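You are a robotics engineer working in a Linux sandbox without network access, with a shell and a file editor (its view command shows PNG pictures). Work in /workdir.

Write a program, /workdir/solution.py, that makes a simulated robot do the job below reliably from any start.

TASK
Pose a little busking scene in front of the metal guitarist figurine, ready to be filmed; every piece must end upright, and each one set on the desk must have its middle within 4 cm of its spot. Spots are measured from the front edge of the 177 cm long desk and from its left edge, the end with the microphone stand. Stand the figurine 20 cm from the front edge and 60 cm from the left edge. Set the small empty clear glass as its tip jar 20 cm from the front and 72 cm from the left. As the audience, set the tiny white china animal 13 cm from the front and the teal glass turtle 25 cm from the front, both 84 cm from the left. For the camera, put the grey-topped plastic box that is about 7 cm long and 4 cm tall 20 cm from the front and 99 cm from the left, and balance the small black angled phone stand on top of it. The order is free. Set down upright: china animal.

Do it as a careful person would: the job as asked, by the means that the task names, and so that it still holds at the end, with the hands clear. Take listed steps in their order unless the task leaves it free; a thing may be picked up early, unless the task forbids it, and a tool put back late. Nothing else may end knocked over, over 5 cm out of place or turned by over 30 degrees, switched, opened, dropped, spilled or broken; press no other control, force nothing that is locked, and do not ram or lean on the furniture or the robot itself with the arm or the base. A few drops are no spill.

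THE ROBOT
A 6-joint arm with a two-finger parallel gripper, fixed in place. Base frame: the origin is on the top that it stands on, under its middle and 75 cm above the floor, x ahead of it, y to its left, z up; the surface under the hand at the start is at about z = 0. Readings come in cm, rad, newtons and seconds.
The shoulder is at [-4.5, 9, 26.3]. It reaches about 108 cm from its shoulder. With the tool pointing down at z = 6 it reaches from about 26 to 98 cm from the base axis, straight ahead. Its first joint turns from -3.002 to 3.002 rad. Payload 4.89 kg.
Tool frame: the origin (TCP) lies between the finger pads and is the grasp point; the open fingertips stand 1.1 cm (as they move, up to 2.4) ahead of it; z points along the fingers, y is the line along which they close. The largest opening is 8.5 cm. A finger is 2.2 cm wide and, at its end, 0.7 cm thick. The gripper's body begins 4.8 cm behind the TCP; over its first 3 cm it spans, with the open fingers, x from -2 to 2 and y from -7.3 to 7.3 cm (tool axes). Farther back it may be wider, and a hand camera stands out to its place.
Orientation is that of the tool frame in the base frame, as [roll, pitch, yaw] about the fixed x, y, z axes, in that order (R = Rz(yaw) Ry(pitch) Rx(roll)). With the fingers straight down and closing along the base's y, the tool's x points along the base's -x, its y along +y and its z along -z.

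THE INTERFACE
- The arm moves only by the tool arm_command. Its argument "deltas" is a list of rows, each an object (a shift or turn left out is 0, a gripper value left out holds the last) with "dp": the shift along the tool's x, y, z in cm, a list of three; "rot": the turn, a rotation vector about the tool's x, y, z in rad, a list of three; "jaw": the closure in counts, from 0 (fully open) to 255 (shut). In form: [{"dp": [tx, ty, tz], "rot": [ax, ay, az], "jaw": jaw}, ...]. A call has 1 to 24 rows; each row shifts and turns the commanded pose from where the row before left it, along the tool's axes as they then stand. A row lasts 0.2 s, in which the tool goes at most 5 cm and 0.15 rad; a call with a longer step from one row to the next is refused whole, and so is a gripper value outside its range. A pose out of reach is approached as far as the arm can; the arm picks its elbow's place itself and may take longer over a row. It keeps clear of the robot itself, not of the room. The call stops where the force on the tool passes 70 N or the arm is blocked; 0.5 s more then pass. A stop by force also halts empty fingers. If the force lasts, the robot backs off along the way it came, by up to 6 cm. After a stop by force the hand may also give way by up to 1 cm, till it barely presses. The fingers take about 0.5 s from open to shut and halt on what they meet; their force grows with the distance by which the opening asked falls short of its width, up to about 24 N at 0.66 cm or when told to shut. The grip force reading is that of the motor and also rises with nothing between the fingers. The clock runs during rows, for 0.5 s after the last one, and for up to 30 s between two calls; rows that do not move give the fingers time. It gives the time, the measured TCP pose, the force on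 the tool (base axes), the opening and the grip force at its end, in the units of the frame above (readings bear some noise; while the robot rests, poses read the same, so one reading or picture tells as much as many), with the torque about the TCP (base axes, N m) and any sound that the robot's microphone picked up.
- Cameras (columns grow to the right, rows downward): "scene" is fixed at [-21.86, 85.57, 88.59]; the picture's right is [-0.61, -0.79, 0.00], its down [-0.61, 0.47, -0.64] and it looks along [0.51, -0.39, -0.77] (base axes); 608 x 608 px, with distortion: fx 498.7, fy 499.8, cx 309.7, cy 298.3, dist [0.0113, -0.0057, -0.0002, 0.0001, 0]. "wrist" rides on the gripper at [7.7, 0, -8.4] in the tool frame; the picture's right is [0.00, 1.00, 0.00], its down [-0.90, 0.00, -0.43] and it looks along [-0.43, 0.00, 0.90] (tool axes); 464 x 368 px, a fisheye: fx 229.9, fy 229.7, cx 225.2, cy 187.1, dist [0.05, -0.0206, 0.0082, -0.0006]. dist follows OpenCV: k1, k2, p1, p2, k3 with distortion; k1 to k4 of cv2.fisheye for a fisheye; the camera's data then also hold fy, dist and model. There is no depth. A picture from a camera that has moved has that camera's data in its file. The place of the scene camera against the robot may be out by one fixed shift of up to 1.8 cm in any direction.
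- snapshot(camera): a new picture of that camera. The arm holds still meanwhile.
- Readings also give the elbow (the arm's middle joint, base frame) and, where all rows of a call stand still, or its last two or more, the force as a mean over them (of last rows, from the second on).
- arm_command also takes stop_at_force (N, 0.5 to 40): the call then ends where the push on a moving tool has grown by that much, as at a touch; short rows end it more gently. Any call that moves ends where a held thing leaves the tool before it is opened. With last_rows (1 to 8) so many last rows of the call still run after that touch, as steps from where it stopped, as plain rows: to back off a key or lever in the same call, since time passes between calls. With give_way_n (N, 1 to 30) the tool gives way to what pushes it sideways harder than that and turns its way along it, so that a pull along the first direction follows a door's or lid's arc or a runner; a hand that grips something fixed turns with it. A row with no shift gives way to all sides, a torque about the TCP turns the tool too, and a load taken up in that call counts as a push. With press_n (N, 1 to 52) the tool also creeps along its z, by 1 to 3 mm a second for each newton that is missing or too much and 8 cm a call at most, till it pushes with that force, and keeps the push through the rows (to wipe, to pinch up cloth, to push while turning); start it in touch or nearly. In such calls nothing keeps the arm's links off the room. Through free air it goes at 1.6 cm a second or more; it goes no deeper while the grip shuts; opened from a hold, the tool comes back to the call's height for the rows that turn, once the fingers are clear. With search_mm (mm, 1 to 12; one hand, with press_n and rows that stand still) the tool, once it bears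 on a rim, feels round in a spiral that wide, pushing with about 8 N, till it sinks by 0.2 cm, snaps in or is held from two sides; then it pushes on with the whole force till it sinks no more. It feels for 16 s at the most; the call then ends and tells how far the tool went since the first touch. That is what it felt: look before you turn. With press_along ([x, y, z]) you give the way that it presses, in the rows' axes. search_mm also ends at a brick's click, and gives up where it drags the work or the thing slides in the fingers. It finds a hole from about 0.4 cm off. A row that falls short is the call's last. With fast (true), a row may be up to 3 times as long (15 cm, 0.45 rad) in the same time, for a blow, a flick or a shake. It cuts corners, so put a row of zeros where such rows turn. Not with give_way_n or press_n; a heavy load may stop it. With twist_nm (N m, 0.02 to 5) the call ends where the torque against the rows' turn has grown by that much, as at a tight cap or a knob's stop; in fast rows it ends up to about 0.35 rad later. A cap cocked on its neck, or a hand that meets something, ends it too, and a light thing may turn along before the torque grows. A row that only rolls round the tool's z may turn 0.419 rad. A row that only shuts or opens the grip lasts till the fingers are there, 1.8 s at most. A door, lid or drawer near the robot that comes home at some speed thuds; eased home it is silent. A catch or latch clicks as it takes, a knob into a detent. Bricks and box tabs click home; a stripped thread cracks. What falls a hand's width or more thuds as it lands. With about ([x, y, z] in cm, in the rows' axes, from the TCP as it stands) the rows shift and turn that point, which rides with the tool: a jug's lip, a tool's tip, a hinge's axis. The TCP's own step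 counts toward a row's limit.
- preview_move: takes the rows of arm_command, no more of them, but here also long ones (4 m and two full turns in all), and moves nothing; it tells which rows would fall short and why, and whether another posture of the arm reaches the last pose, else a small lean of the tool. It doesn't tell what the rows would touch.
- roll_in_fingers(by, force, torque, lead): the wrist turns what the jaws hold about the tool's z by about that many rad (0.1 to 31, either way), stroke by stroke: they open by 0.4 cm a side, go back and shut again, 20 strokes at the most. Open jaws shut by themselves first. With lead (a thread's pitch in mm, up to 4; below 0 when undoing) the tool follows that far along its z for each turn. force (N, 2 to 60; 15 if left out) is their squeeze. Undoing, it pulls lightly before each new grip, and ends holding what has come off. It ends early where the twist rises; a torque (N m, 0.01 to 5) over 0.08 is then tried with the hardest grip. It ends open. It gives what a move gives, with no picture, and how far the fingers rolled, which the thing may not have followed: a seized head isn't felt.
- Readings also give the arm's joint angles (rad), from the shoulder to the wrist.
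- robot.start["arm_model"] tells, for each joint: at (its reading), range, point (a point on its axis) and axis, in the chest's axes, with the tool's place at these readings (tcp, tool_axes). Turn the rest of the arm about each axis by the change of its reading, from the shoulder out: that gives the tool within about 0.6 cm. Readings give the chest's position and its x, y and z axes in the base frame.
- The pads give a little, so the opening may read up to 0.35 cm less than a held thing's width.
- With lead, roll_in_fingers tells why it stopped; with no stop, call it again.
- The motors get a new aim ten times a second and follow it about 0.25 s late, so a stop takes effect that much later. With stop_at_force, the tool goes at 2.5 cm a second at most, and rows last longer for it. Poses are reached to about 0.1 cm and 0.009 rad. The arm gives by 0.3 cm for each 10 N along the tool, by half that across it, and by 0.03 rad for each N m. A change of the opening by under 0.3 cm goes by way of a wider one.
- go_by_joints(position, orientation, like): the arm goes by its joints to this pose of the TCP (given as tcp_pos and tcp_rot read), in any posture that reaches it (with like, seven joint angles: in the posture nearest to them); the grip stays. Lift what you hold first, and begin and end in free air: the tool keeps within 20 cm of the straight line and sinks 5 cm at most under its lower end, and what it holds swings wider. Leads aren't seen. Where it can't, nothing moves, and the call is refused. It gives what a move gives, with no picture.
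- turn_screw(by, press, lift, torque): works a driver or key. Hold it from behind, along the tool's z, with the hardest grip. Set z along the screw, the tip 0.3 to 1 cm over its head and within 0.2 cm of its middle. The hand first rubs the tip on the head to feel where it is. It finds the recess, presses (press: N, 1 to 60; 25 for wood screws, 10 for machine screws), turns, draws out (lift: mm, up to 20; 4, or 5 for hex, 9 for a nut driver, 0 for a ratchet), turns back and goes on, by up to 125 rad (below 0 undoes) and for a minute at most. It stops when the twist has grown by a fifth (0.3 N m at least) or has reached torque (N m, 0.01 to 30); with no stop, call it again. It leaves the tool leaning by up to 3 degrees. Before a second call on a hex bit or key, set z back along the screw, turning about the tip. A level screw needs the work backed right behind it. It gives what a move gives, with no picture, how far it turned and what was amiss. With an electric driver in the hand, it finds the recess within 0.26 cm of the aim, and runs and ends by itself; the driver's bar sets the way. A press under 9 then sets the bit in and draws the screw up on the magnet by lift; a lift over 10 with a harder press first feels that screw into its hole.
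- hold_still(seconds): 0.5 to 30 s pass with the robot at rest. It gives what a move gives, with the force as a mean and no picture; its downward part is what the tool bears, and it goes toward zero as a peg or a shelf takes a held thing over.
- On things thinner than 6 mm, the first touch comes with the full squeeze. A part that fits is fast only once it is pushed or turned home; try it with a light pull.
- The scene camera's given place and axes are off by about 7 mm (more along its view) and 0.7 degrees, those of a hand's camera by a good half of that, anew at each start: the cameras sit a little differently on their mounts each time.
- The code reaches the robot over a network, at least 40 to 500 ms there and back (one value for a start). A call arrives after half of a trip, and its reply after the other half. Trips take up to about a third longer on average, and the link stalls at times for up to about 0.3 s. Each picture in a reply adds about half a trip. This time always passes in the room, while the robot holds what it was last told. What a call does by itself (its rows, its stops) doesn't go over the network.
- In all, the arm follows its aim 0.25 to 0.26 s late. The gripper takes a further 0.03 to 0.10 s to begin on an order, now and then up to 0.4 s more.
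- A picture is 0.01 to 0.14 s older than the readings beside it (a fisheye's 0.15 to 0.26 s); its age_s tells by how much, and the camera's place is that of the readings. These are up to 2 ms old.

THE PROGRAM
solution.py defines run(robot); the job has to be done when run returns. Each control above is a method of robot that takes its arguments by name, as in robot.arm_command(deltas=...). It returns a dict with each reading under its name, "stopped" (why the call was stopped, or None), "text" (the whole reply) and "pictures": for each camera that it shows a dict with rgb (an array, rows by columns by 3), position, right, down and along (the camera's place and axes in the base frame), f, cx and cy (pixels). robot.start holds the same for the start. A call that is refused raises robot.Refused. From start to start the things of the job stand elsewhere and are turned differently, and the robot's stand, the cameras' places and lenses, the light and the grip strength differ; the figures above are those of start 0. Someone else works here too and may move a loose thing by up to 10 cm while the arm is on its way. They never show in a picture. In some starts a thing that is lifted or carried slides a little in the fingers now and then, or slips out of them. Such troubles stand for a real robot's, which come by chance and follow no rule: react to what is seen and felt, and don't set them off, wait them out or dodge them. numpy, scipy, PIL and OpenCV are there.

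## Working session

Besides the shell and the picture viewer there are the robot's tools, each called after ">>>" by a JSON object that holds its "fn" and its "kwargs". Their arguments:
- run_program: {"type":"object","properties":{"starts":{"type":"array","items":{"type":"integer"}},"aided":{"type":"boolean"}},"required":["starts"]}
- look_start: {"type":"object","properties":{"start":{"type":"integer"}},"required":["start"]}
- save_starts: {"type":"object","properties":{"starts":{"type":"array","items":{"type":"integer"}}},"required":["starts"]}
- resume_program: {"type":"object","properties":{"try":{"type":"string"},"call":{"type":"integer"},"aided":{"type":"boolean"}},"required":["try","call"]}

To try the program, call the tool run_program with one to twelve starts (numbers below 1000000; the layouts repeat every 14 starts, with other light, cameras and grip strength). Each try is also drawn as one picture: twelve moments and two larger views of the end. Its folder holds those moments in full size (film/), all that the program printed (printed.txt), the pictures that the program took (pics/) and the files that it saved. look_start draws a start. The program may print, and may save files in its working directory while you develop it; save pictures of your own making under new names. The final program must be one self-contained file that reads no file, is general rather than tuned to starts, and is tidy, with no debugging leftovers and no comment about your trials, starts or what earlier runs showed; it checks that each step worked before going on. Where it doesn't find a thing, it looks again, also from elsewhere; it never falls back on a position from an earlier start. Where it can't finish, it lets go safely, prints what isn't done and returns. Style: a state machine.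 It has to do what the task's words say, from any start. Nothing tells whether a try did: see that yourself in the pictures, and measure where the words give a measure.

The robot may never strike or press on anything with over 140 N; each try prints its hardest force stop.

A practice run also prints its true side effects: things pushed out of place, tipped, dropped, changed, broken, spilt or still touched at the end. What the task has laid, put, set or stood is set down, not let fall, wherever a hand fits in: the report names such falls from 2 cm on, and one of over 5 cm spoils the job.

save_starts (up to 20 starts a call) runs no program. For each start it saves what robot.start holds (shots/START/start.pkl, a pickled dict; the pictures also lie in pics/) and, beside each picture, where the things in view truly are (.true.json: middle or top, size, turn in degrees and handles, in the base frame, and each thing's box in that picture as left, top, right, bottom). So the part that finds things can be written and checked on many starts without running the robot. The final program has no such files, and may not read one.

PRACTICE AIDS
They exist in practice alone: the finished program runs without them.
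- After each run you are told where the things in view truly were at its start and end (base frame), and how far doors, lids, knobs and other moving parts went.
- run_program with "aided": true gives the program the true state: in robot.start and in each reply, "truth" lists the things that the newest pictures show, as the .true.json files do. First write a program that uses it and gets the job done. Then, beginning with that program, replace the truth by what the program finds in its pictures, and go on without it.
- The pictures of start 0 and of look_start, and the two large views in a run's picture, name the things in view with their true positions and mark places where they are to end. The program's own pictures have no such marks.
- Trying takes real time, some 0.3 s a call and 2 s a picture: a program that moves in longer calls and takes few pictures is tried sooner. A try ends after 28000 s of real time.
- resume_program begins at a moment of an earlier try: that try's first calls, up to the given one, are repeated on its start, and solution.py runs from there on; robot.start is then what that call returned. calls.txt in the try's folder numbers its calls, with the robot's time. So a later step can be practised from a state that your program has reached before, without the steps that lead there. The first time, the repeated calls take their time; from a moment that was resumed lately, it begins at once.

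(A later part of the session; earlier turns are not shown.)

```bash
cd /workdir && ls && cat build.sh && wc -l src/*.py
```

```text
__pycache__
bak
build.sh
cache
dev
ev.sh
pics
runs
shots
solution.py
src
start0
tr.py
#!/bin/bash
# ./build.sh [dev files...]  -> solution.py
cd /workdir; cat src/*.py > solution.py; for f in "$@"; do cat dev/$f.py >> solution.py; done; python3 -m py_compile solution.py && wc -l solution.py
   21 src/00_head.py
   78 src/10_geometry.py
  177 src/20_arm.py
   98 src/30_camera.py
   57 src/40_stereo.py
   42 src/45_desk.py
  228 src/50_things.py
  144 src/55_sight.py
  180 src/70_plan.py
  166 src/80_scene.py
  403 src/90_job.py
 1594 total
```

```bash
cd /workdir && cat src/00_head.py src/10_geometry.py src/20_arm.py src/30_camera.py
```

```text
from copy import copy
from dataclasses import dataclass
from enum import Enum, auto
from functools import cached_property, lru_cache
from itertools import combinations, product

import cv2
import numpy as np
from scipy import ndimage
from scipy.optimize import least_squares
from scipy.spatial import ConvexHull, cKDTree
from scipy.spatial.transform import Rotation, Slerp

DESK_LENGTH = 177.0
CAMERA_PLACE = np.array([7.7, 0.0, -8.4])       # in the tool frame
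BEST_SIGHT = np.array([-0.15, 0.0, 0.989])      # the part of the picture above the fingers, in the tool frame
OPEN_AIR = np.array([85.0, 25.0, 40.0])         # well above the scene that is to be built
STANDOFF = 8.0                                  # the hand's last straight run toward a thing
LIFT = 1.45                                     # things are raised at least this far to be carried
SURE = 0.42                                     # the share of a thing's outline that must show in the pictures

# ---------------------------------------------------------------- geometry

X, Y, Z = np.eye(3)


def unit(v):
    v = np.asarray(v, float)
    return v / np.linalg.norm(v, axis=-1, keepdims=True)


def dot(a, b):
    return np.sum(a * b, axis=-1)


def ramp(x, zero, one):
    return np.clip((x - zero) / (one - zero), 0, 1)


def shift(v):
    """Poses are 4x4 matrices; this one only shifts."""
    v = np.asarray(v, float)
    pose = np.tile(np.eye(4), v.shape[:-1] + (1, 1))
    pose[..., :3, 3] = v
    return pose


def turn(axis, degrees):
    vec = np.radians(np.asarray(degrees, float))[..., None] * np.asarray(axis, float)
    pose = np.tile(np.eye(4), vec.shape[:-1] + (1, 1))
    pose[..., :3, :3] = Rotation.from_rotvec(vec.reshape(-1, 3)).as_matrix().reshape(vec.shape[:-1] + (3, 3))
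    return pose


def place(pose):
    return pose[..., :3, 3]


def apply(pose, points):
    """Points (n, 3) moved by one pose or by each of many."""
    return np.asarray(points, float) @ np.swapaxes(pose[..., :3, :3], -1, -2) + place(pose)[..., None, :]


def turned_alike(a, b, degrees):
    """Whether the turns of two poses differ by less than an angle."""
    return dot(a[..., :3, :3], b[..., :3, :3]).sum(-1) > 1 + 2 * np.cos(np.radians(degrees))


def heading_of(v):
    return np.degrees(np.arctan2(v[..., 1], v[..., 0]))


def toward(heading):
    return turn(Z, heading)[..., :3, 0]


def tool_pose(position, heading, lean=0.0):
    """Fingers down, their tips leant toward the heading; the camera is on the side away from the heading."""
    return shift(position) @ turn(Z, heading) @ turn(Y, 180.0 - np.asarray(lean, float))


def spread(a, b, step):
    """Evenly spaced points from a to b, at most a step apart."""
    a, b = np.asarray(a, float), np.asarray(b, float)
    return np.linspace(a, b, int(np.ceil(np.linalg.norm(b - a) / step)) + 1)


def lattice(*axes):
    return np.stack(np.meshgrid(*axes, indexing="ij"), -1).reshape(-1, len(axes)).astype(float)


def thinned(points, cell):
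    """One mean point for each occupied cell."""
    if len(points) == 0:
        return points
    _, index, count = np.unique(np.floor(points / cell), axis=0, return_inverse=True, return_counts=True)
    return np.stack([np.bincount(index.ravel(), column) for column in points.T], 1) / count[:, None]


# ---------------------------------------------------------------- the arm

FULL_OPENING = 8.5
LINK_RADIUS = 6.0


class Trouble(Exception):
    """A step did not work out; the state machine decides what follows."""


def tip_ahead(opening):
    """How far the fingertips stand ahead of the TCP: the fingers swing on 5.7 cm links."""
    return np.sqrt(5.7 ** 2 - (opening / 2 - 0.55) ** 2) - 3.24


@lru_cache(maxsize=None)
def hand_balls(opening):
    """The hand as balls (x, y, z, radius) in the tool frame."""
    half, tip, shut = opening / 2, tip_ahead(opening), 1 - opening / FULL_OPENING
    bend = (6.3 - shut, -8.6 + 2 * shut)
    side = [(x, half + y, tip, 0.0) for x in (-1.1, 1.1) for y in (0.0, 0.7)]
    for start, end, across, radius in (
            ((half + 0.5, tip - 0.5), (half + 0.5, tip - 3.7), (-0.6, 0.0, 0.6), 0.5),
            ((half + 0.9, tip - 4.4), (half + 2.1, tip - 4.9), (-0.5, 0.5), 0.95),
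            ((half + 2.1, tip - 4.9), bend, (-0.5, 0.5), 0.95),
            (bend, (3.2, -10.0), (0.0,), 1.2),
            ((half + 0.5, tip - 4.6), (1.3, -8.3), (-1.3, 1.3), 0.7)):
        side += [(x, y, z, radius) for y, z in spread(start, end, 1.6 * radius) for x in across]
    side += [(0, 1.2, -6.3, 1.5), (0, 2.2, -8.8, 1.9), (-4.3, 1.0, -9.7, 1.3), (-4.3, 1.0, -11.7, 1.3)]
    side += [(2.8 * np.cos(a), 2.8 * np.sin(a), -11.2, 1.0) for a in np.radians([18, 54, 90, 126, 162])]
    middle = [(0, 0, z, 3.95) for z in (-13, -15.5, -18, -20.5)] + [(8.0, 0, -10.2, 2.0), (5.2, 0, -11.7, 1.0)]
    return np.vstack([side, np.array(side) * [1, -1, 1, 1], middle])


class Arm:
    """Moves the tool. Poses are given in the work frame, which becomes the desk's once that is known."""

    def __init__(self, robot):
        self.robot, self.frame = robot, np.eye(4)
        model = robot.start["arm_model"]
        point, axis = np.array(model["point"]), np.array(model["axis"])
        self.pivot = np.array(robot.start["chest position"]) + point[0]
        self.upper = np.linalg.norm(np.cross(point[3] - point[1], axis[1]))
        self.fore = np.linalg.norm(np.cross(point[4] - point[3], axis[1]))
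        self.side = (point[5] - point[0]) @ axis[1]
        self.wrist = (point[5] - point[6]) @ axis[5]
        self.hand = (np.array(model["tcp"]) - point[5]) @ axis[6]
        self.limits = np.delete(np.array(model["range"]), 2, axis=0)
        self.take_reading(robot.start)
        self.aim = self.pose

    def take_reading(self, reading):
        """Where the arm stands beyond its usual bounds, these give way, so that it can leave."""
        self.reading = reading
        self.least_slack = min(self.posture(self.pose)[1] - 0.03, 0.0)

    def adopt_frame(self, frame):
        """Work from now on in a frame that is given in the present one."""
        self.frame = self.frame @ frame
        self.aim = np.linalg.inv(frame) @ self.aim

    @property
    def pose(self):
        pose = shift(self.reading["tcp_pos"])
        pose[:3, :3] = Rotation.from_euler("xyz", self.reading["tcp_rot"]).as_matrix()
        return np.linalg.inv(self.frame) @ pose

    @property
    def base(self):
        return apply(np.linalg.inv(self.frame), [self.pivot * [1, 1, 0]])[0]

    @property
    def opening(self):
        return self.reading["opening"]

    @property
    def grip_force(self):
        return self.reading["gripper_force"]

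    def posture(self, poses):
        """Joint angles with the elbow up, how far they are within bounds, and points along the wrist and forearm."""
        poses = self.frame @ poses
        x, z = poses[..., :3, 0], poses[..., :3, 2]
        centre = place(poses) - self.hand * z - self.pivot
        radius = np.hypot(centre[..., 0], centre[..., 1])
        swing = np.arctan2(centre[..., 1], centre[..., 0]) - np.arcsin(np.minimum(self.side / radius, 1))
        out = toward(np.degrees(swing))
        left = np.cross(Z, out)
        link = unit(np.cross(z, left))
        knuckle = centre - self.wrist * link
        ahead, up = dot(knuckle, out), knuckle[..., 2]
        cosine = (ahead ** 2 + up ** 2 - self.upper ** 2 - self.fore ** 2) / (2 * self.upper * self.fore)
        bend = np.arccos(np.clip(cosine, -1, 1))
        lift = np.arctan2(ahead, up) - np.arctan2(self.fore * np.sin(bend), self.upper + self.fore * np.cos(bend))
        angles = np.stack([swing, lift, bend, lift + bend + np.arctan2(link[..., 2], dot(link, out)),
                           np.arccos(np.clip(dot(z, left), -1, 1)),
                           np.arctan2(dot(np.cross(x, link), z), -dot(link, x))], -1)
        slack = np.min([np.minimum(angles - self.limits[:, 0], self.limits[:, 1] - angles).min(-1) - 0.08,
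                        lift + 0.27, bend - 0.3, 2.75 - bend, np.sin(angles[..., 4]) - 0.3, radius / 24 - 1], 0)
        elbow = self.upper * (np.sin(lift)[..., None] * out + np.cos(lift)[..., None] * Z)
        inner = knuckle - self.side * left
        joints = np.stack([centre, knuckle, (knuckle + inner) / 2, inner, 0.8 * inner + 0.2 * elbow,
                           0.6 * inner + 0.4 * elbow], -2) + self.pivot
        return angles, slack, apply(np.linalg.inv(self.frame), joints.reshape(-1, 3)).reshape(joints.shape)

    def can_follow(self, poses):
        angles, slack, _ = self.posture(poses)
        return bool(np.all(slack[1:] > self.least_slack) and np.all(np.abs(np.diff(angles, axis=0)) < 1.0))

    def line(self, start, end, step=1.0):
        """Poses along a straight line. The tool turns about the vertical whichever way its last joint allows."""
        x, y, z, w = Rotation.from_matrix(end[:3, :3] @ start[:3, :3].T).as_quat(canonical=True)
        short = np.degrees(2 * np.arctan2(z, w))
        rest = Rotation.from_matrix((turn(Z, -short) @ end)[:3, :3] @ start[:3, :3].T).as_rotvec(degrees=True)
        way = place(end) - place(start)
        for spin in (short, short - np.copysign(360, short)):
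            length = max(np.linalg.norm(way), (abs(spin) + np.linalg.norm(rest)) / 2.0, 1e-6)
            part = np.linspace(0, 1, int(np.ceil(length / step)) + 1)
            poses = turn(Z, spin * part) @ turn(rest, part) @ start
            poses[:, :3, 3] = place(start) + part[:, None] * way
            if self.can_follow(poses):
                return poses
        return None

    def send(self, rows, **options):
        """Runs rows of steps and returns whether they were cut short."""
        for first in range(0, len(rows), 24):
            try:
                self.take_reading(self.robot.arm_command(deltas=rows[first:first + 24], **options))
            except self.robot.Refused as refusal:
                self.aim = self.pose
                raise Trouble(f"a move was refused: {refusal}")
            if self.reading["stopped"] or any(key.startswith("out of reach") for key in self.reading):
                self.aim = self.pose
                return True
        return False

    def rows_through(self, poses):
        steps = np.linalg.inv(np.concatenate([self.aim[None], poses[:-1]])) @ poses
        return [{"dp": place(step).tolist(), "rot": Rotation.from_matrix(step[:3, :3]).as_rotvec().tolist()}
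                for step in steps]

    def approves(self, legs):
        """Whether the robot itself finds that it can follow these legs without meeting its own body."""
        poses, corners = np.concatenate(legs), np.cumsum([len(leg) for leg in legs]) - 1
        between = np.linspace(0, len(poses) - 1, max(25 - len(corners), 2)).astype(int)[1:]
        try:
            answer = self.robot.preview_move(deltas=self.rows_through(poses[np.union1d(corners, between)])[:24])
        except self.robot.Refused:
            return False
        return "would fall short" not in answer

    def follow(self, poses, speed, **options):
        """Follows closely spaced poses at up to `speed` cm a row, starting and ending gently."""
        steps = np.linalg.inv(poses[:-1]) @ poses[1:]
        turned = Rotation.from_matrix(steps[:, :3, :3]).magnitude()
        run = np.r_[0, np.cumsum(np.maximum(np.linalg.norm(place(steps), axis=1), turned * 32) + 1e-9)]
        paces = np.minimum(speed, 0.5 * 1.7 ** np.arange(400.0).clip(0, 10))
        count = next(n for n in range(1, 400) if np.minimum(paces[:n], paces[:n][::-1]).sum() >= run[-1] or n == 399)
        marks = np.cumsum(np.minimum(paces[:count], paces[:count][::-1]))
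        marks = np.minimum(marks * run[-1] / marks[-1], run[-1])
        stops = shift(np.stack([np.interp(marks, run, column) for column in place(poses).T], 1))
        stops[:, :3, :3] = Slerp(run, Rotation.from_matrix(poses[:, :3, :3]))(marks).as_matrix()
        rows, self.aim = self.rows_through(stops), poses[-1]
        return self.send(rows + [{}, {}], **options)

    def slide(self, way, speed, **options):
        """Shifts the tool without turning it."""
        return self.follow(np.stack([self.aim, shift(way) @ self.aim]), speed, **options)

    def set_opening(self, opening, step=FULL_OPENING):
        """Moves the fingers, by about `step` a row."""
        widths = np.linspace(self.opening, opening, max(int(abs(opening - self.opening) / step), 1) + 1)[1:]
        self.send([{"jaw": float(np.interp(width, [0, 2.53, 5.2, FULL_OPENING], [255, 180, 100, 0]))}
                   for width in widths])


# ---------------------------------------------------------------- the wrist camera


def tones_of(rgb):
    """Brightness, redness and blueness as logarithms, so that light and shade leave the last two alone."""
    red, green, blue = np.moveaxis(np.log(np.float32(rgb) + 12), -1, 0)
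    return np.stack([(red + 2 * green + blue) / 4, red - green, blue - green], -1)


class View:
    """One picture of the wrist camera. Its pose has the picture's right, down and along as its axes."""

    def __init__(self, picture, tool, opening):
        self.rgb = np.ascontiguousarray(picture["rgb"], np.uint8)
        self.tones = tones_of(self.rgb)
        self.focal = np.array([picture["f"], picture["fy"]])
        self.centre = np.array([picture["cx"], picture["cy"]])
        self.bending = np.r_[np.array(picture["dist"])[::-1], 1.0]
        self.reported = shift(picture["position"])
        axes = np.array([picture["right"], picture["down"], picture["along"]]).T
        self.reported[:3, :3] = Rotation.from_matrix(axes).as_matrix()
        self.pose = self.reported
        self.usable = self.unblocked(tool, opening)

    def project(self, points):
        local = (points - place(self.pose)) @ self.pose[:3, :3]
        aside = np.hypot(local[..., 0], local[..., 1]) + 1e-9
        angle = np.minimum(np.arctan2(aside, local[..., 2]), 1.5)
        scale = angle * np.polyval(self.bending, angle * angle) / aside
        return local[..., :2] * scale[..., None] * self.focal + self.centre

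    def rays(self, pixels):
        flat = (pixels - self.centre) / self.focal
        angle = radius = np.hypot(flat[..., :1], flat[..., 1:]) + 1e-9
        for _ in range(8):
            angle = radius / np.polyval(self.bending, angle * angle)
        return np.concatenate([flat / radius * np.sin(angle), np.cos(angle)], -1) @ self.pose[:3, :3].T

    def unblocked(self, tool, opening):
        """1 where the picture shows the room, 0 where it shows the hand or the rim of the lens."""
        mask = np.zeros(self.rgb.shape[:2], np.uint8)
        cv2.circle(mask, self.centre.astype(int).tolist(), int(1.1 * self.focal[0]), 1, -1)
        balls = hand_balls(round(min(max(opening, 0.0), FULL_OPENING), 1))
        balls = balls[balls[:, 2] > -10]
        centres = apply(tool, balls[:, :3])
        sizes = (balls[:, 3] + 0.3) / np.linalg.norm(centres - place(self.pose), axis=1) * self.focal[0] + 4
        for pixel, size in zip(self.project(centres), sizes):
            cv2.circle(mask, pixel.astype(int).tolist(), int(size), 0, -1)
        lower = mask[len(mask) // 2:]
        lower[:] = np.minimum.accumulate(lower, axis=0)
        lower[-len(lower) // 3:] = 0
        return mask

    def sample(self, image, points):
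        """The image where the points, given in rows and columns, appear; and whether they appear."""
        pixels = self.project(points).astype(np.float32)
        return (cv2.remap(image, pixels, None, cv2.INTER_LINEAR, borderMode=cv2.BORDER_REPLICATE),
                cv2.remap(self.usable, pixels, None, cv2.INTER_NEAREST) > 0)

    def without(self, things):
        """This view with the things painted out, so that stereo maps only what is round them."""
        view, mask = copy(self), np.zeros_like(self.usable)
        for thing in things:
            for part in thing.parts:
                cv2.fillConvexPoly(mask, cv2.convexHull(np.int32(self.project(apply(thing.pose, part)))), 1)
        mask = cv2.dilate(mask, cv2.getStructuringElement(cv2.MORPH_ELLIPSE, (9, 9))) & self.usable
        view.rgb, view.usable = cv2.inpaint(self.rgb, mask, 3, cv2.INPAINT_TELEA), self.usable - mask
        return view


def mount_error(views):
    """How the camera sits on its mount: the one correction that makes rays to the same features meet."""
    finder, matcher, features, matches = cv2.SIFT_create(1200, contrastThreshold=0.02), cv2.BFMatcher(), [], []
    for view in views:
        keys, marks = finder.detectAndCompute(cv2.cvtColor(view.rgb, cv2.COLOR_RGB2GRAY), view.usable)
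        if len(keys) > 10:
            rays = view.rays(np.array([key.pt for key in keys]) - 0.25) @ view.pose[:3, :3]
            features.append((view.reported, rays, marks))
    for (i, (pose_a, rays_a, marks_a)), (j, (pose_b, rays_b, marks_b)) in combinations(enumerate(features), 2):
        if 4 < np.linalg.norm(place(pose_a) - place(pose_b)) < 50:
            matches += [(i, j, *rays_a[best.queryIdx], *rays_b[best.trainIdx])
                        for best, second in matcher.knnMatch(marks_a, marks_b, k=2)
                        if best.distance < 0.75 * second.distance]
    poses, matches = np.array([feature[0] for feature in features]), np.array(matches).reshape(-1, 8)

    def correction(x):
        return shift(x[:3]) @ turn(x[3:], 1.0)

    def misses(x):
        a, b = (poses @ correction(x))[matches[:, :2].T.astype(int)]
        ray_a, ray_b = dot(a[:, :3, :3], matches[:, None, 2:5]), dot(b[:, :3, :3], matches[:, None, 5:])
        across_a, across_b = np.cross(ray_a, place(a) - place(b)), np.cross(ray_b, place(a) - place(b))
        return views[0].focal[0] * dot(across_a, ray_b) / np.sqrt(dot(across_a, across_a) + dot(across_b, across_b))

    matches = matches[np.abs(misses(np.zeros(6))) < 8]
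    return correction(least_squares(lambda x: np.r_[misses(x), x], np.zeros(6), loss="cauchy", f_scale=0.4).x)
```

```bash
cd /workdir && cat src/40_stereo.py src/45_desk.py src/50_things.py src/55_sight.py
```

```text
# ---------------------------------------------------------------- surfaces by stereo


class StereoPair:
    """Distances from two views, both redrawn so that each row is a plane through the two cameras."""

    PER_RADIAN, COLUMNS, ROWS = 240.0, 540, 420

    def __init__(self, first, second, nearest):
        way = place(second.pose) - place(first.pose)
        base, ahead = np.linalg.norm(way), sum(view.pose[:3, :3] @ [0, -0.2, 1] for view in (first, second))
        down = unit(np.cross(ahead, way))
        self.eye, self.axes = place(first.pose), np.array([unit(way), down, np.cross(unit(way), down)]).T
        reach = 16 * int(self.PER_RADIAN * base / nearest / 16 + 1)
        along, around = np.meshgrid((np.arange(-reach, self.COLUMNS) - self.COLUMNS / 2) / self.PER_RADIAN,
                                    (np.arange(self.ROWS) - self.ROWS / 2) / self.PER_RADIAN)
        rays = np.dstack([np.sin(along), np.cos(along) * np.sin(around), np.cos(along) * np.cos(around)]) @ self.axes.T
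        (left, seen_left), (right, seen_right) = [view.sample(view.rgb, place(view.pose) + rays)
                                                  for view in (first, second)]
        matcher = cv2.StereoSGBM_create(0, reach, 3, P1=200, P2=1600, disp12MaxDiff=1, uniquenessRatio=12,
                                        speckleWindowSize=40, speckleRange=1, mode=cv2.STEREO_SGBM_MODE_HH4)
        offset = matcher.compute(left, right) / 16.0
        partner = (np.arange(offset.shape[1]) - offset).astype(int).clip(0, offset.shape[1] - 1)
        good = (offset > 8) & seen_left & np.take_along_axis(seen_right, partner, 1)
        parallax = np.maximum(offset, 1) / self.PER_RADIAN
        distance = np.where(good, base * np.cos(along - parallax) / np.sin(parallax), np.nan)
        self.distance = distance[:, reach:].astype(np.float32)
        self.points = (self.eye + rays * distance[..., None])[distance < 4 * nearest].astype(np.float32)

    def gaps(self, points):
        """How far behind each point this pair sees a surface; nan where it sees none."""
        x, y, z = ((points - self.eye) @ self.axes).T
        column = np.rint(np.arctan2(x, np.hypot(y, z)) * self.PER_RADIAN + self.COLUMNS / 2).astype(int)
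        row = np.rint(np.arctan2(y, z) * self.PER_RADIAN + self.ROWS / 2).astype(int)
        inside = (column >= 0) & (column < self.COLUMNS) & (row >= 0) & (row < self.ROWS)
        return np.where(inside, self.distance[row * inside, column * inside] - np.sqrt(x * x + y * y + z * z), np.nan)


def scanned_surfaces(views, nearest, cell, wanted):
    """The wanted points of surfaces on which several pairs of the views agree."""
    pairs = [StereoPair(a, b, nearest) for a, b in combinations(views, 2)
             if 0.35 < np.linalg.norm(place(a.pose) - place(b.pose)) / nearest < 1.3
             and a.pose[:3, 2] @ b.pose[:3, 2] > 0.5]
    points = np.vstack([np.empty((0, 3))] + [thinned(pair.points[wanted(pair.points)], cell) for pair in pairs])
    points = thinned(points, cell)
    for _ in range(3):
        agree, through, pull = np.zeros(len(points)), np.zeros(len(points)), np.zeros_like(points)
        for pair in pairs:
            gaps = pair.gaps(points)
            near = np.abs(gaps) < 2 * cell
            pull[near] += gaps[near, None] * unit(points[near] - pair.eye)
            agree += near
            through += gaps > 2 * cell
        points = (points + pull / np.maximum(agree, 1)[:, None])[(agree >= 3) & (agree > through)]
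    return thinned(points, cell)


# ---------------------------------------------------------------- the desk's edges


def desk_picture(views, low, high, cell):
    """Points of the desk's plane, their tones as most views see them, and whether any view does."""
    xs, ys = np.arange(low[0], high[0], cell), np.arange(low[1], high[1], cell)
    ground = lattice(xs, ys, [0]).reshape(len(xs), len(ys), 3)
    tones, seen = map(np.array, zip(*[view.sample(view.tones, ground) for view in views]))
    seen &= [np.linalg.norm(ground - place(view.pose), axis=-1) < 2.2 * place(view.pose)[2] for view in views]
    layers = np.ma.masked_array(tones, np.repeat(~seen[..., None], 3, -1))
    return ground, np.ma.median(layers, axis=0).filled(0), seen.any(0)


def desk_tone(views, base, under_hand):
    """The desk's usual tone, taken from the strip between the robot's stand and the hand."""
    out = unit(under_hand - base)
    along, across = lattice(spread([22], [np.linalg.norm(under_hand - base) + 4], 0.5)[:, 0], range(-4, 5)).T
    strip = (base + np.outer(along, out) + np.outer(across, np.cross(Z, out)))[None]
    return np.median(np.vstack([tones[seen] for tones, seen in (view.sample(view.tones, strip) for view in views)]), 0)


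def longest_edge(views, tone, low, high, headings, origin, reach, cell=0.4):
    """The longest straight line, within reach of an origin, at which the desk's colour ends.

    Gives its outward normal, its distance from the origin and its length."""
    ground, tones, seen = desk_picture(views, low, high, cell)
    strange = np.linalg.norm(cv2.GaussianBlur(tones, None, 0.4 / cell)[..., 1:] - tone[1:], axis=-1)
    strange = cv2.GaussianBlur(ramp(strange, 0.04, 0.1), None, 0.4 / cell)
    slopes = np.stack(np.gradient(strange, cell), -1)
    edgy = ndimage.minimum_filter(seen, int(3 / cell)) & (np.linalg.norm(slopes, axis=-1) > 0.02)
    slopes, points = slopes[edgy], ground[edgy] - origin
    best, count = (X, 0.0, 0.0), int(reach[1] / cell * 4)
    for normal in toward(headings):
        bins = np.rint(points @ normal / cell * 4).astype(int)
        near = (bins >= reach[0] / cell * 4) & (bins < count)
        sums = np.bincount(bins[near], slopes[near] @ normal[:2], count).astype(float)
        lengths = ndimage.gaussian_filter1d(sums, 1.6 / cell) * 5.6 * cell
        if lengths.max() > best[2]:
            best = (normal, np.argmax(lengths) * cell / 4, lengths.max())
    return best


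# ---------------------------------------------------------------- the things


def egg(centre, radii, lowest=-90):
    """Corners on an ellipsoid, from the given latitude up."""
    angles = np.radians(lattice(np.arange(0, 360, 24), np.linspace(lowest, 90, 8)))
    ring = np.cos(angles[:, 1])
    sphere = np.c_[ring * np.cos(angles[:, 0]), ring * np.sin(angles[:, 0]), np.sin(angles[:, 1])]
    return np.unique(sphere.round(6), axis=0) * radii + centre


def block(low, high):
    return lattice(*zip(low, high))


def rod(start, end, radius):
    return np.vstack([point + radius * np.vstack([np.eye(3), -np.eye(3)]) for point in (start, end)])


def hoop(radius, z):
    return radius * toward(np.arange(0, 360, 15)) + z * Z


def coolness(tones):
    return tones[..., 2] - tones[..., 1]


def looks_metal(beside, _):
    return np.maximum(ramp(coolness(beside), 0.05, 0.14), ramp(beside[..., 0], -0.15, -0.45))


def looks_clear(beside, _):
    return ramp(coolness(beside), 0.015, 0.075) * ramp(np.abs(beside[..., 0]), 0.5, 0.25)


def looks_grey(beside, overall):
    return ramp(coolness(beside), 0.07, 0.17) * ramp(beside[..., 0], -0.2, 0.2) * ramp(overall[..., 1], -0.3, -0.22)


def looks_black(beside, overall):
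    return ramp(beside[..., 0], -0.3, -0.7) * ramp(overall[..., 1], 0.3, 0.1)


def looks_teal(_, overall):
    return ramp(overall[..., 1], -0.15, -0.27) * ramp(np.abs(overall[..., 2] - 0.1), 0.3, 0.15)


def looks_white(_, overall):
    return (ramp(overall[..., 0], -0.5, 0.0) * ramp(coolness(overall), 0.09, 0.155)
            * ramp(overall[..., 1], -0.28, -0.2))


def pad_contacts(points):
    """Where closing pads meet points that are given from between the fingertips, for each of many hands.

    Gives the middle, the width and the fault of the grip: contacts that are askew, or at the edges of the pads."""
    x, y, z = np.moveaxis(points, -1, 0)
    within, sides = np.minimum(1.1 - np.abs(x), -z), np.array([y, -y])
    most, reach, least = (np.where(within > margin, sides, -9).max(-1) for margin in (-0.2, 0, 0.25))
    weights = np.exp(np.where(within > 0, sides - reach[..., None], -9) / 0.06)
    across, along, inside = (dot(weights, values) / weights.sum(-1) for values in (x, z, within))
    width, doubt = reach.sum(0), (most - least).max(0)
    skew = np.hypot(across[0] - across[1], along[0] - along[1]) / np.maximum(width, 0.1)
    fault = 4 * doubt + 5 * skew ** 2 + 3 * np.maximum(0.5 - inside, 0).sum(0)
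    return (reach[0] - reach[1]) / 2, width, np.where((doubt < 0.45) & (skew < 0.9), fault, np.inf)


@dataclass(eq=False)
class Thing:
    """A thing of the job. Its frame has z up when it stands, with the origin in the face that it stands on."""
    name: str
    spot: tuple                 # cm from the desk's left and front edge
    parts: list                 # the corners of its convex parts
    look: object                # how much tones are its own, from how they differ from the desk beside and overall
    blobs: list                 # heights and radii of the patches of its colour, as seen from above
    pinches: list               # points that go between the pads
    closings: tuple             # headings along which the fingers may close
    depths: tuple               # how far the fingertips may pass the pinch
    play: float = 2.2           # by how much the fingers are wider than the thing on their way in
    squeeze: float = 1.0        # by how much they are asked to close further than its width
    middle: tuple = (0, 0, 0)
    face: list = None           # the parts that have its colour, where not all do
    symmetry: int = 360         # the turn after which it looks the same
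    shelved: bool = False       # whether it may also be on the shelf
    topples: bool = True        # whether it can rest on its side
    glimpse: float = 0.33       # the share of its outline that must show in one passing look
    pose: np.ndarray = None     # None while it is not known where the thing is
    last_pose: np.ndarray = None
    tries: int = 0
    alarms: int = 0             # how often a passing look has missed it
    studied: bool = False
    failed: tuple = ()          # the grasps that did not work
    doubted: tuple = ()         # the places where it seemed to be but did not bear a close look

    @cached_property
    def corners(self):
        return np.vstack(self.parts)

    @cached_property
    def points(self):
        shares = lattice(range(19), range(19))
        shares = np.c_[shares, 18 - shares.sum(1)][shares.sum(1) <= 18] / 18
        return thinned(np.vstack([(shares @ part[ConvexHull(part).simplices]).reshape(-1, 3)
                                  for part in self.parts]), min(0.4, self.height / 12))

    @cached_property
    def height(self):
        return self.corners[:, 2].max()

    @property
    def tiny(self):
        return self.height < 3

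    @property
    def firm(self):
        """The grip force that tells that the fingers have it."""
        return 6.0 if self.tiny else 14.0

    @cached_property
    def heart(self):
        return self.points.mean(0)

    @cached_property
    def radius(self):
        return np.linalg.norm(self.corners - self.heart, axis=1).max()

    @cached_property
    def rests(self):
        """The turns that lay it on one of the sides on which it can rest."""
        tilt, spin = lattice(range(30, 181, 5), range(0, 360, 5)).T
        turns = turn(Y, tilt) @ turn(Z, spin)
        ups = turns[:, 2, :3]
        heights = ((self.heart - self.corners) @ ups.T).max(0)
        rests = []
        for index in np.argsort(heights):
            near = ups @ ups[index] > np.cos(np.radians(20))
            if heights[index] <= heights[near].min() and not near[rests].any() and ups[index, 2] < 0.8:
                rests.append(index)
        return turns[rests]

    def grasps(self):
        """Tool poses that hold the thing as it now stands or lies, the widths that they hold, and their costs."""
        pinches, closings, depths = self.pinches, self.closings, self.depths
        if not self.upright:
            pinches, closings, depths = [*pinches, self.heart], range(0, 180, 6), (0.55, *depths)
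        closing, lean = lattice(closings, range(-60, 61, 5 if self.shelved else 15)).T
        turns, found = tool_pose(0 * Z, heading_of(self.pose[:3, 1]) + closing, lean), []
        lowest, surface = self.support + 0.08 + 1.1 * np.abs(turns[:, 2, 0]), self.surface
        for (rank, pinch), depth, aside in product(enumerate(apply(self.pose, pinches)), set(depths),
                                                   np.linspace(-0.66, 0.66, 7) if self.tiny else (0,)):
            tips = shift(pinch) @ turns @ shift((aside, 0, depth))
            short = np.maximum(lowest - place(tips)[:, 2], 0) / -turns[:, 2, 2]
            tips = tips @ shift(np.outer(-short, Z))
            middle, width, fault = pad_contacts(apply(np.linalg.inv(tips), surface))
            good = np.isfinite(fault) & (depth - short > min(depths) - 0.17) & (width > 0.6) & (width < 7.5)
            poses = tips[good] @ shift(np.outer(middle[good], Y) - np.outer(tip_ahead(width[good]), Z))
            costs = 0.3 * rank + 3 * (max(depths) - depth + short) + 3 * aside ** 2 + fault + width
            found += [(poses @ turn(Z, flip), width[good].round(1), costs[good]) for flip in (0, 180)]
        poses, widths, costs = map(np.concatenate, zip(*found))
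        for failed in self.failed:
            costs += 2 * turned_alike(poses, self.pose @ failed, 13)
        return poses, widths, costs

    def doubts_at(self, where):
        return sum(np.linalg.norm(where - other) < 3.5 for other in self.doubted)

    def opening_for(self, width):
        return min(round(width + self.play, 1), FULL_OPENING)

    @property
    def upright(self):
        return self.pose is not None and self.pose[2, 2] > 0.95

    @property
    def surface(self):
        return apply(self.pose, self.points)

    @property
    def support(self):
        """The height of what it rests on."""
        lowest = apply(self.pose, self.corners)[:, 2].min()
        return lowest if lowest > 1 else 0.0

    @property
    def centre(self):
        return apply(self.pose, [np.add(self.middle, self.height / 2 * Z)])[0]


def things_of_the_job():
    any_way = range(0, 180, 15)
    box = Thing(
        "box", (99, 20), look=looks_grey, blobs=[(4.1, 2.9)], symmetry=180, topples=False,
        parts=[block((-3.3, -2.4, 0), (3.3, 2.4, 4.1))], face=[block((-3.3, -2.4, 3.9), (3.3, 2.4, 4.1))],
        pinches=[(0, 0, 2.6)], closings=(90,), depths=(1.0, 1.6))
    stand = Thing(
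        "phone stand", (99, 20), look=looks_black, blobs=[(1.5, 2.3)],
        parts=[block((-2.2, -2, 0), (2.3, 2, 0.4)), block((2.0, -2, 0), (2.3, 2, 1.45)),
               np.vstack([block((0.4, -2, 0.4), (0.7, 2, 0.4)), block((-1.8, -2, 6.5), (-1.5, 2, 6.5))]),
               np.vstack([block((-2.2, -1.4, 0.4), (0.4, 1.4, 0.4)), block((-1.1, -1.4, 4.7), (-1, 1.4, 4.7))])],
        pinches=[(-0.6, 0, 3.8)], closings=(90,), depths=(1.2, 1.9))
    figurine = Thing(
        "guitarist figurine", (60, 20), middle=(0.7, -0.3, 0), look=looks_metal, blobs=[(0.3, 2.8), (16.3, 1.4)],
        parts=[block((-3.2, -2.2, 0), (3.1, 2.1, 0.3)), egg((0.2, -0.1, 16.1), 1.05),
               egg((0.2, -0.1, 16.9), (1.4, 1.4, 0.8), 0), rod((0.5, -0.3, 15.3), (1.4, 0, 8.2), 0.45),
               rod((0.9, 0.1, 8.7), (1.1, 0.4, 0.5), 0.4), rod((1.9, 0.1, 8.7), (-1.9, 0.1, 1.0), 0.25),
               rod((0.1, 0.1, 14.1), (-2.2, -0.6, 12.3), 0.25), rod((-2.4, -0.9, 11.8), (-2.3, -1.4, 9.6), 0.25),
               rod((1.2, 0, 14.4), (5, -0.6, 12.3), 0.35), rod((-1.4, -1.1, 7.7), (6.2, -1.3, 14.2), 0.25),
               rod((-3.8, -1.0, 7.6), (0.8, -1.6, 8.4), 0.25), rod((-1.25, -0.8, 4.2), (0.4, -1.3, 9.2), 0.6)],
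        pinches=[(0.2, -0.1, 16.8)], closings=any_way, depths=(2.3,), play=2.7)
    glass = Thing(
        "glass", (72, 20), look=looks_clear, blobs=[(1.8, 2.2)], symmetry=15,
        parts=[np.vstack([hoop(1.8, 0), hoop(2.4, 3.6)])],
        pinches=[(0, 0, 3.2)], closings=any_way, depths=(1.5, 2.2))
    turtle = Thing(
        "turtle", (84, 25), middle=(0.6, 0, 0), look=looks_teal, blobs=[(2.0, 4.0)], shelved=True, topples=False,
        parts=[egg((0, 0, 0.6), (4.9, 3.5, 4.6), 0), egg((5.85, 0, 1.9), (1.4, 0.8, 0.9))]
        + [egg((x, y, 0.6), (0.8, 0.7, 0.6)) for x in (-3.6, 3.6) for y in (-3.25, 3.25)],
        pinches=[(x, 0, 0.9) for x in (0, -0.4, 0.4)], closings=(90,), depths=(0.1, 0.35, 0.8), squeeze=2.3)
    animal = Thing(
        "china animal", (84, 13), look=looks_white, blobs=[(1.2, 1.0)], shelved=True,
        parts=[egg((-0.66, -0.12, 2.05), (0.82, 0.71, 0.66)), egg((-0.38, 0.02, 0.94), (0.75, 0.74, 0.92)),
               egg((-1.05, -0.44, 0.39), 0.38), egg((0.52, -0.44, 0.49), 0.49), egg((1.03, 0.02, 0.57), 0.3),
               egg((0.27, -0.42, 1.3), 0.28), egg((-0.93, 0.35, 2.56), 0.25), egg((-0.3, -0.45, 1.98), 0.26)],
        pinches=[(-0.66, -0.12, 2.05)], closings=range(0, 180, 6), depths=(0.75, 0.9, 1.05), play=0.9, squeeze=0.45,
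        glimpse=0.13)
    return [box, stand, figurine, glass, turtle, animal]


# ---------------------------------------------------------------- finding things in pictures


def likeness(thing, view, points, cell, desk):
    """How much the view looks like the thing at a grid of points, and whether it shows them."""
    tones, seen = view.sample(view.tones, points)
    tones = tones - desk.astype(np.float32)
    bare = np.float32(seen & (np.linalg.norm(tones[..., 1:], axis=-1) < 0.09))
    window = (int(13 / cell), int(13 / cell))
    ground = cv2.blur(tones * bare[..., None], window) / (cv2.blur(bare, window)[..., None] + 0.01)
    return np.float32(thing.look(tones - ground, tones)), seen


def better_part(values, counted):
    """The mean of the better two thirds of the counted values, since a thing is often hidden from some views."""
    ranked = -np.sort(np.where(counted, -values, np.inf), axis=0)
    share = np.maximum(np.ceil(counted.sum(0) * 2 / 3), min(len(values), 2))
    taken = np.isfinite(ranked) & (np.arange(len(values)).reshape((-1,) + (1,) * (values.ndim - 1)) < share)
    return np.where(taken, ranked, 0).sum(0) / share


def blob_places(thing, views, desk, low, high, level, cell=0.4):
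    """Places on a level where the views agree on patches of the thing's colour and size, with their strengths."""
    xs, ys = np.arange(low[0], high[0], cell), np.arange(low[1], high[1], cell)
    floor, strength = lattice(xs, ys, [level]).reshape(len(xs), len(ys), 3), 0.0
    for height, radius in thing.blobs:
        alike, seen = map(np.array, zip(*[likeness(thing, view, floor + height * Z, cell, desk) for view in views]))
        inner, outer = ([cv2.GaussianBlur(layer, None, size * radius / cell) for layer in alike]
                        for size in (0.45, 1.3))
        strength += better_part(np.array(inner) - outer, seen) / len(thing.blobs)
    peaks = (strength == ndimage.maximum_filter(strength, int(3 / cell))) & (strength > 0.05)
    return list(zip(strength[peaks], floor[peaks]))


class Patch:
    """A view redrawn round one place, on a square that faces the camera."""

    SIZE = 96

    def __init__(self, view, thing, centre, desk, others):
        self.eye, self.cell = place(view.pose), (2.6 * thing.radius + 3) / self.SIZE
        self.distance, along = np.linalg.norm(centre - self.eye), unit(centre - self.eye)
        right = unit(np.cross(view.pose[:3, 1], along))
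        self.axes = np.array([right, np.cross(along, right), along]).T
        offsets = (np.dstack(np.meshgrid(range(self.SIZE), range(self.SIZE))) - self.SIZE / 2) * self.cell
        self.alike, seen = likeness(thing, view, centre + offsets @ self.axes.T[:2], self.cell, desk)
        for other in others:
            if other.height > thing.height or np.linalg.norm(other.centre - self.eye) < self.distance:
                seen &= cv2.dilate(self.drawn(other.parts, other.pose), np.ones((3, 3))) == 0
        self.seen, self.band = np.float32(seen), min(0.3 * thing.radius, 0.6) / self.cell
        self.cover = cv2.GaussianBlur(self.seen, None, self.band) + 1e-3

    def drawn(self, parts, pose):
        mask = np.zeros((self.SIZE, self.SIZE), np.uint8)
        local = (apply(pose, np.vstack(parts)) - self.eye) @ self.axes
        pixels = local[:, :2] * self.distance / self.cell / np.maximum(local[:, 2:], 2.0) + self.SIZE / 2
        for corners in np.split(np.int32(16 * pixels.clip(-900, 900)), np.cumsum([len(part) for part in parts[:-1]])):
            if len(corners):
                cv2.fillConvexPoly(mask, cv2.convexHull(corners), 1, shift=4)
        return mask

    def match(self, parts, pose):
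        """How much of the outline is in sight, how much of that shows, and the seen share of the shape."""
        whole = self.drawn(parts, pose)
        mask = whole * self.seen
        weights = mask - self.seen * cv2.GaussianBlur(mask, None, self.band) / self.cover
        return np.vdot(weights, mask), np.vdot(weights, self.alike), mask.sum() / (whole.sum() + 1.0)


class Sighting:
    """What some views show of a thing at about one place."""

    def __init__(self, thing, views, centre, desk, others):
        self.thing = thing
        near = sorted(views, key=lambda view: np.linalg.norm(place(view.pose) - centre))
        shown = [view for view in near if view.sample(view.usable, centre[None, None])[1].all() or len(views) == 1]
        self.patches = [Patch(view, thing, centre, desk, others) for view in shown[:8]]

    def matches(self, pose):
        return np.reshape([patch.match(self.thing.face or self.thing.parts, pose) for patch in self.patches], (-1, 3)).T

    def merit(self, pose):
        outline, shown, _ = self.matches(pose)
        return np.sum(shown / np.sqrt(np.maximum(outline, 0) + 5))

    def quality(self, pose):
        """The share of the outline that the views show: near 1 for the thing itself in its true pose."""
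        outline, shown, share = self.matches(pose)
        return float(better_part(shown / (outline + 1), share > max(0.5 * share.max(), 0.1))) if self.patches else 0.0

    def fitted(self, pose, freedoms, step=0.6):
        """The best pose near this one, by ever smaller steps; of shifts x, y, z and turns x, y, z only the free."""
        best, moves = self.merit(pose), np.vstack([np.eye(6)[list(freedoms)], -np.eye(6)[list(freedoms)]])
        for _ in range(40):
            before = best
            for move in step * moves:
                centre = apply(pose, [self.thing.heart])[0]
                trial = shift(centre + move[:3]) @ turn(move[3:], 90 / self.thing.radius) @ shift(-centre) @ pose
                merit = self.merit(trial)
                if merit > best:
                    best, pose = merit, trial
            step = step / 2 if best == before else step
            if step < 0.03:
                break
        return pose

    def best_of(self, turns, centre, freedoms, counts):
        """The best fit that starts from some unlike ones of these turns; each round is about the best centre so far."""
        fits = []
        for count in counts:
            poses, starts = shift(centre) @ turns @ shift(-self.thing.heart), []
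            for pose in sorted(poses, key=self.merit, reverse=True):
                if len(starts) < count and not any(turned_alike(pose, start, 32) for start in starts):
                    starts.append(pose)
            fits += [self.fitted(pose, freedoms) for pose in starts]
            centre = apply(max(fits, key=self.merit), [self.thing.heart])[0]
        return max(fits, key=self.merit)


def likely_poses(thing, views, desk, others, low, high, levels, may_lie):
    """The thing's likeliest poses within a part of the room, each with its quality, the best first."""
    feet = [foot for level in levels for _, foot in sorted(blob_places(thing, views, desk, low, high, level),
                                                           key=lambda found: -found[0])[:4]]
    fits, spins = [], turn(Z, np.arange(0, thing.symmetry, 20))
    for foot in feet:
        if all(np.linalg.norm(foot - place(other.pose)) > 2.5 for other in others):
            centre = foot + thing.heart[2] * Z
            sighting = Sighting(thing, views, centre, desk, others)
            freedoms = [0, 1] + [2] * bool(foot[2] > 10) + [5] * (thing.symmetry > 15)
            pose = sighting.best_of(spins, centre, freedoms, (2,))
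            if sighting.quality(pose) > 0.6 * SURE:
                pose = sighting.best_of(spins, apply(pose, [thing.heart])[0], freedoms, (6,))
            fits.append((sighting.quality(pose), pose, sighting))
    fits.sort(key=lambda fit: -fit[0])
    for index, (_, pose, sighting) in enumerate(fits[:2] if may_lie and fits and fits[0][0] < 0.75 else []):
        turns = (turn(Z, np.arange(0, 360, 20))[:, None] @ thing.rests).reshape(-1, 4, 4)
        lying = sighting.best_of(turns, apply(pose, [thing.heart])[0], range(6), (3, 6))
        hovering = np.abs(apply(lying, thing.corners)[:, 2].min() - levels).min()
        if (lying[2, 2] < 0.9 and hovering < 1.5 and sighting.merit(lying) > 1.06 * sighting.merit(pose)
                and sighting.quality(lying) > 1.2 * SURE):
            fits[index] = (sighting.quality(lying), lying, sighting)
    return sorted((fit[:2] for fit in fits), key=lambda fit: -fit[0])
```

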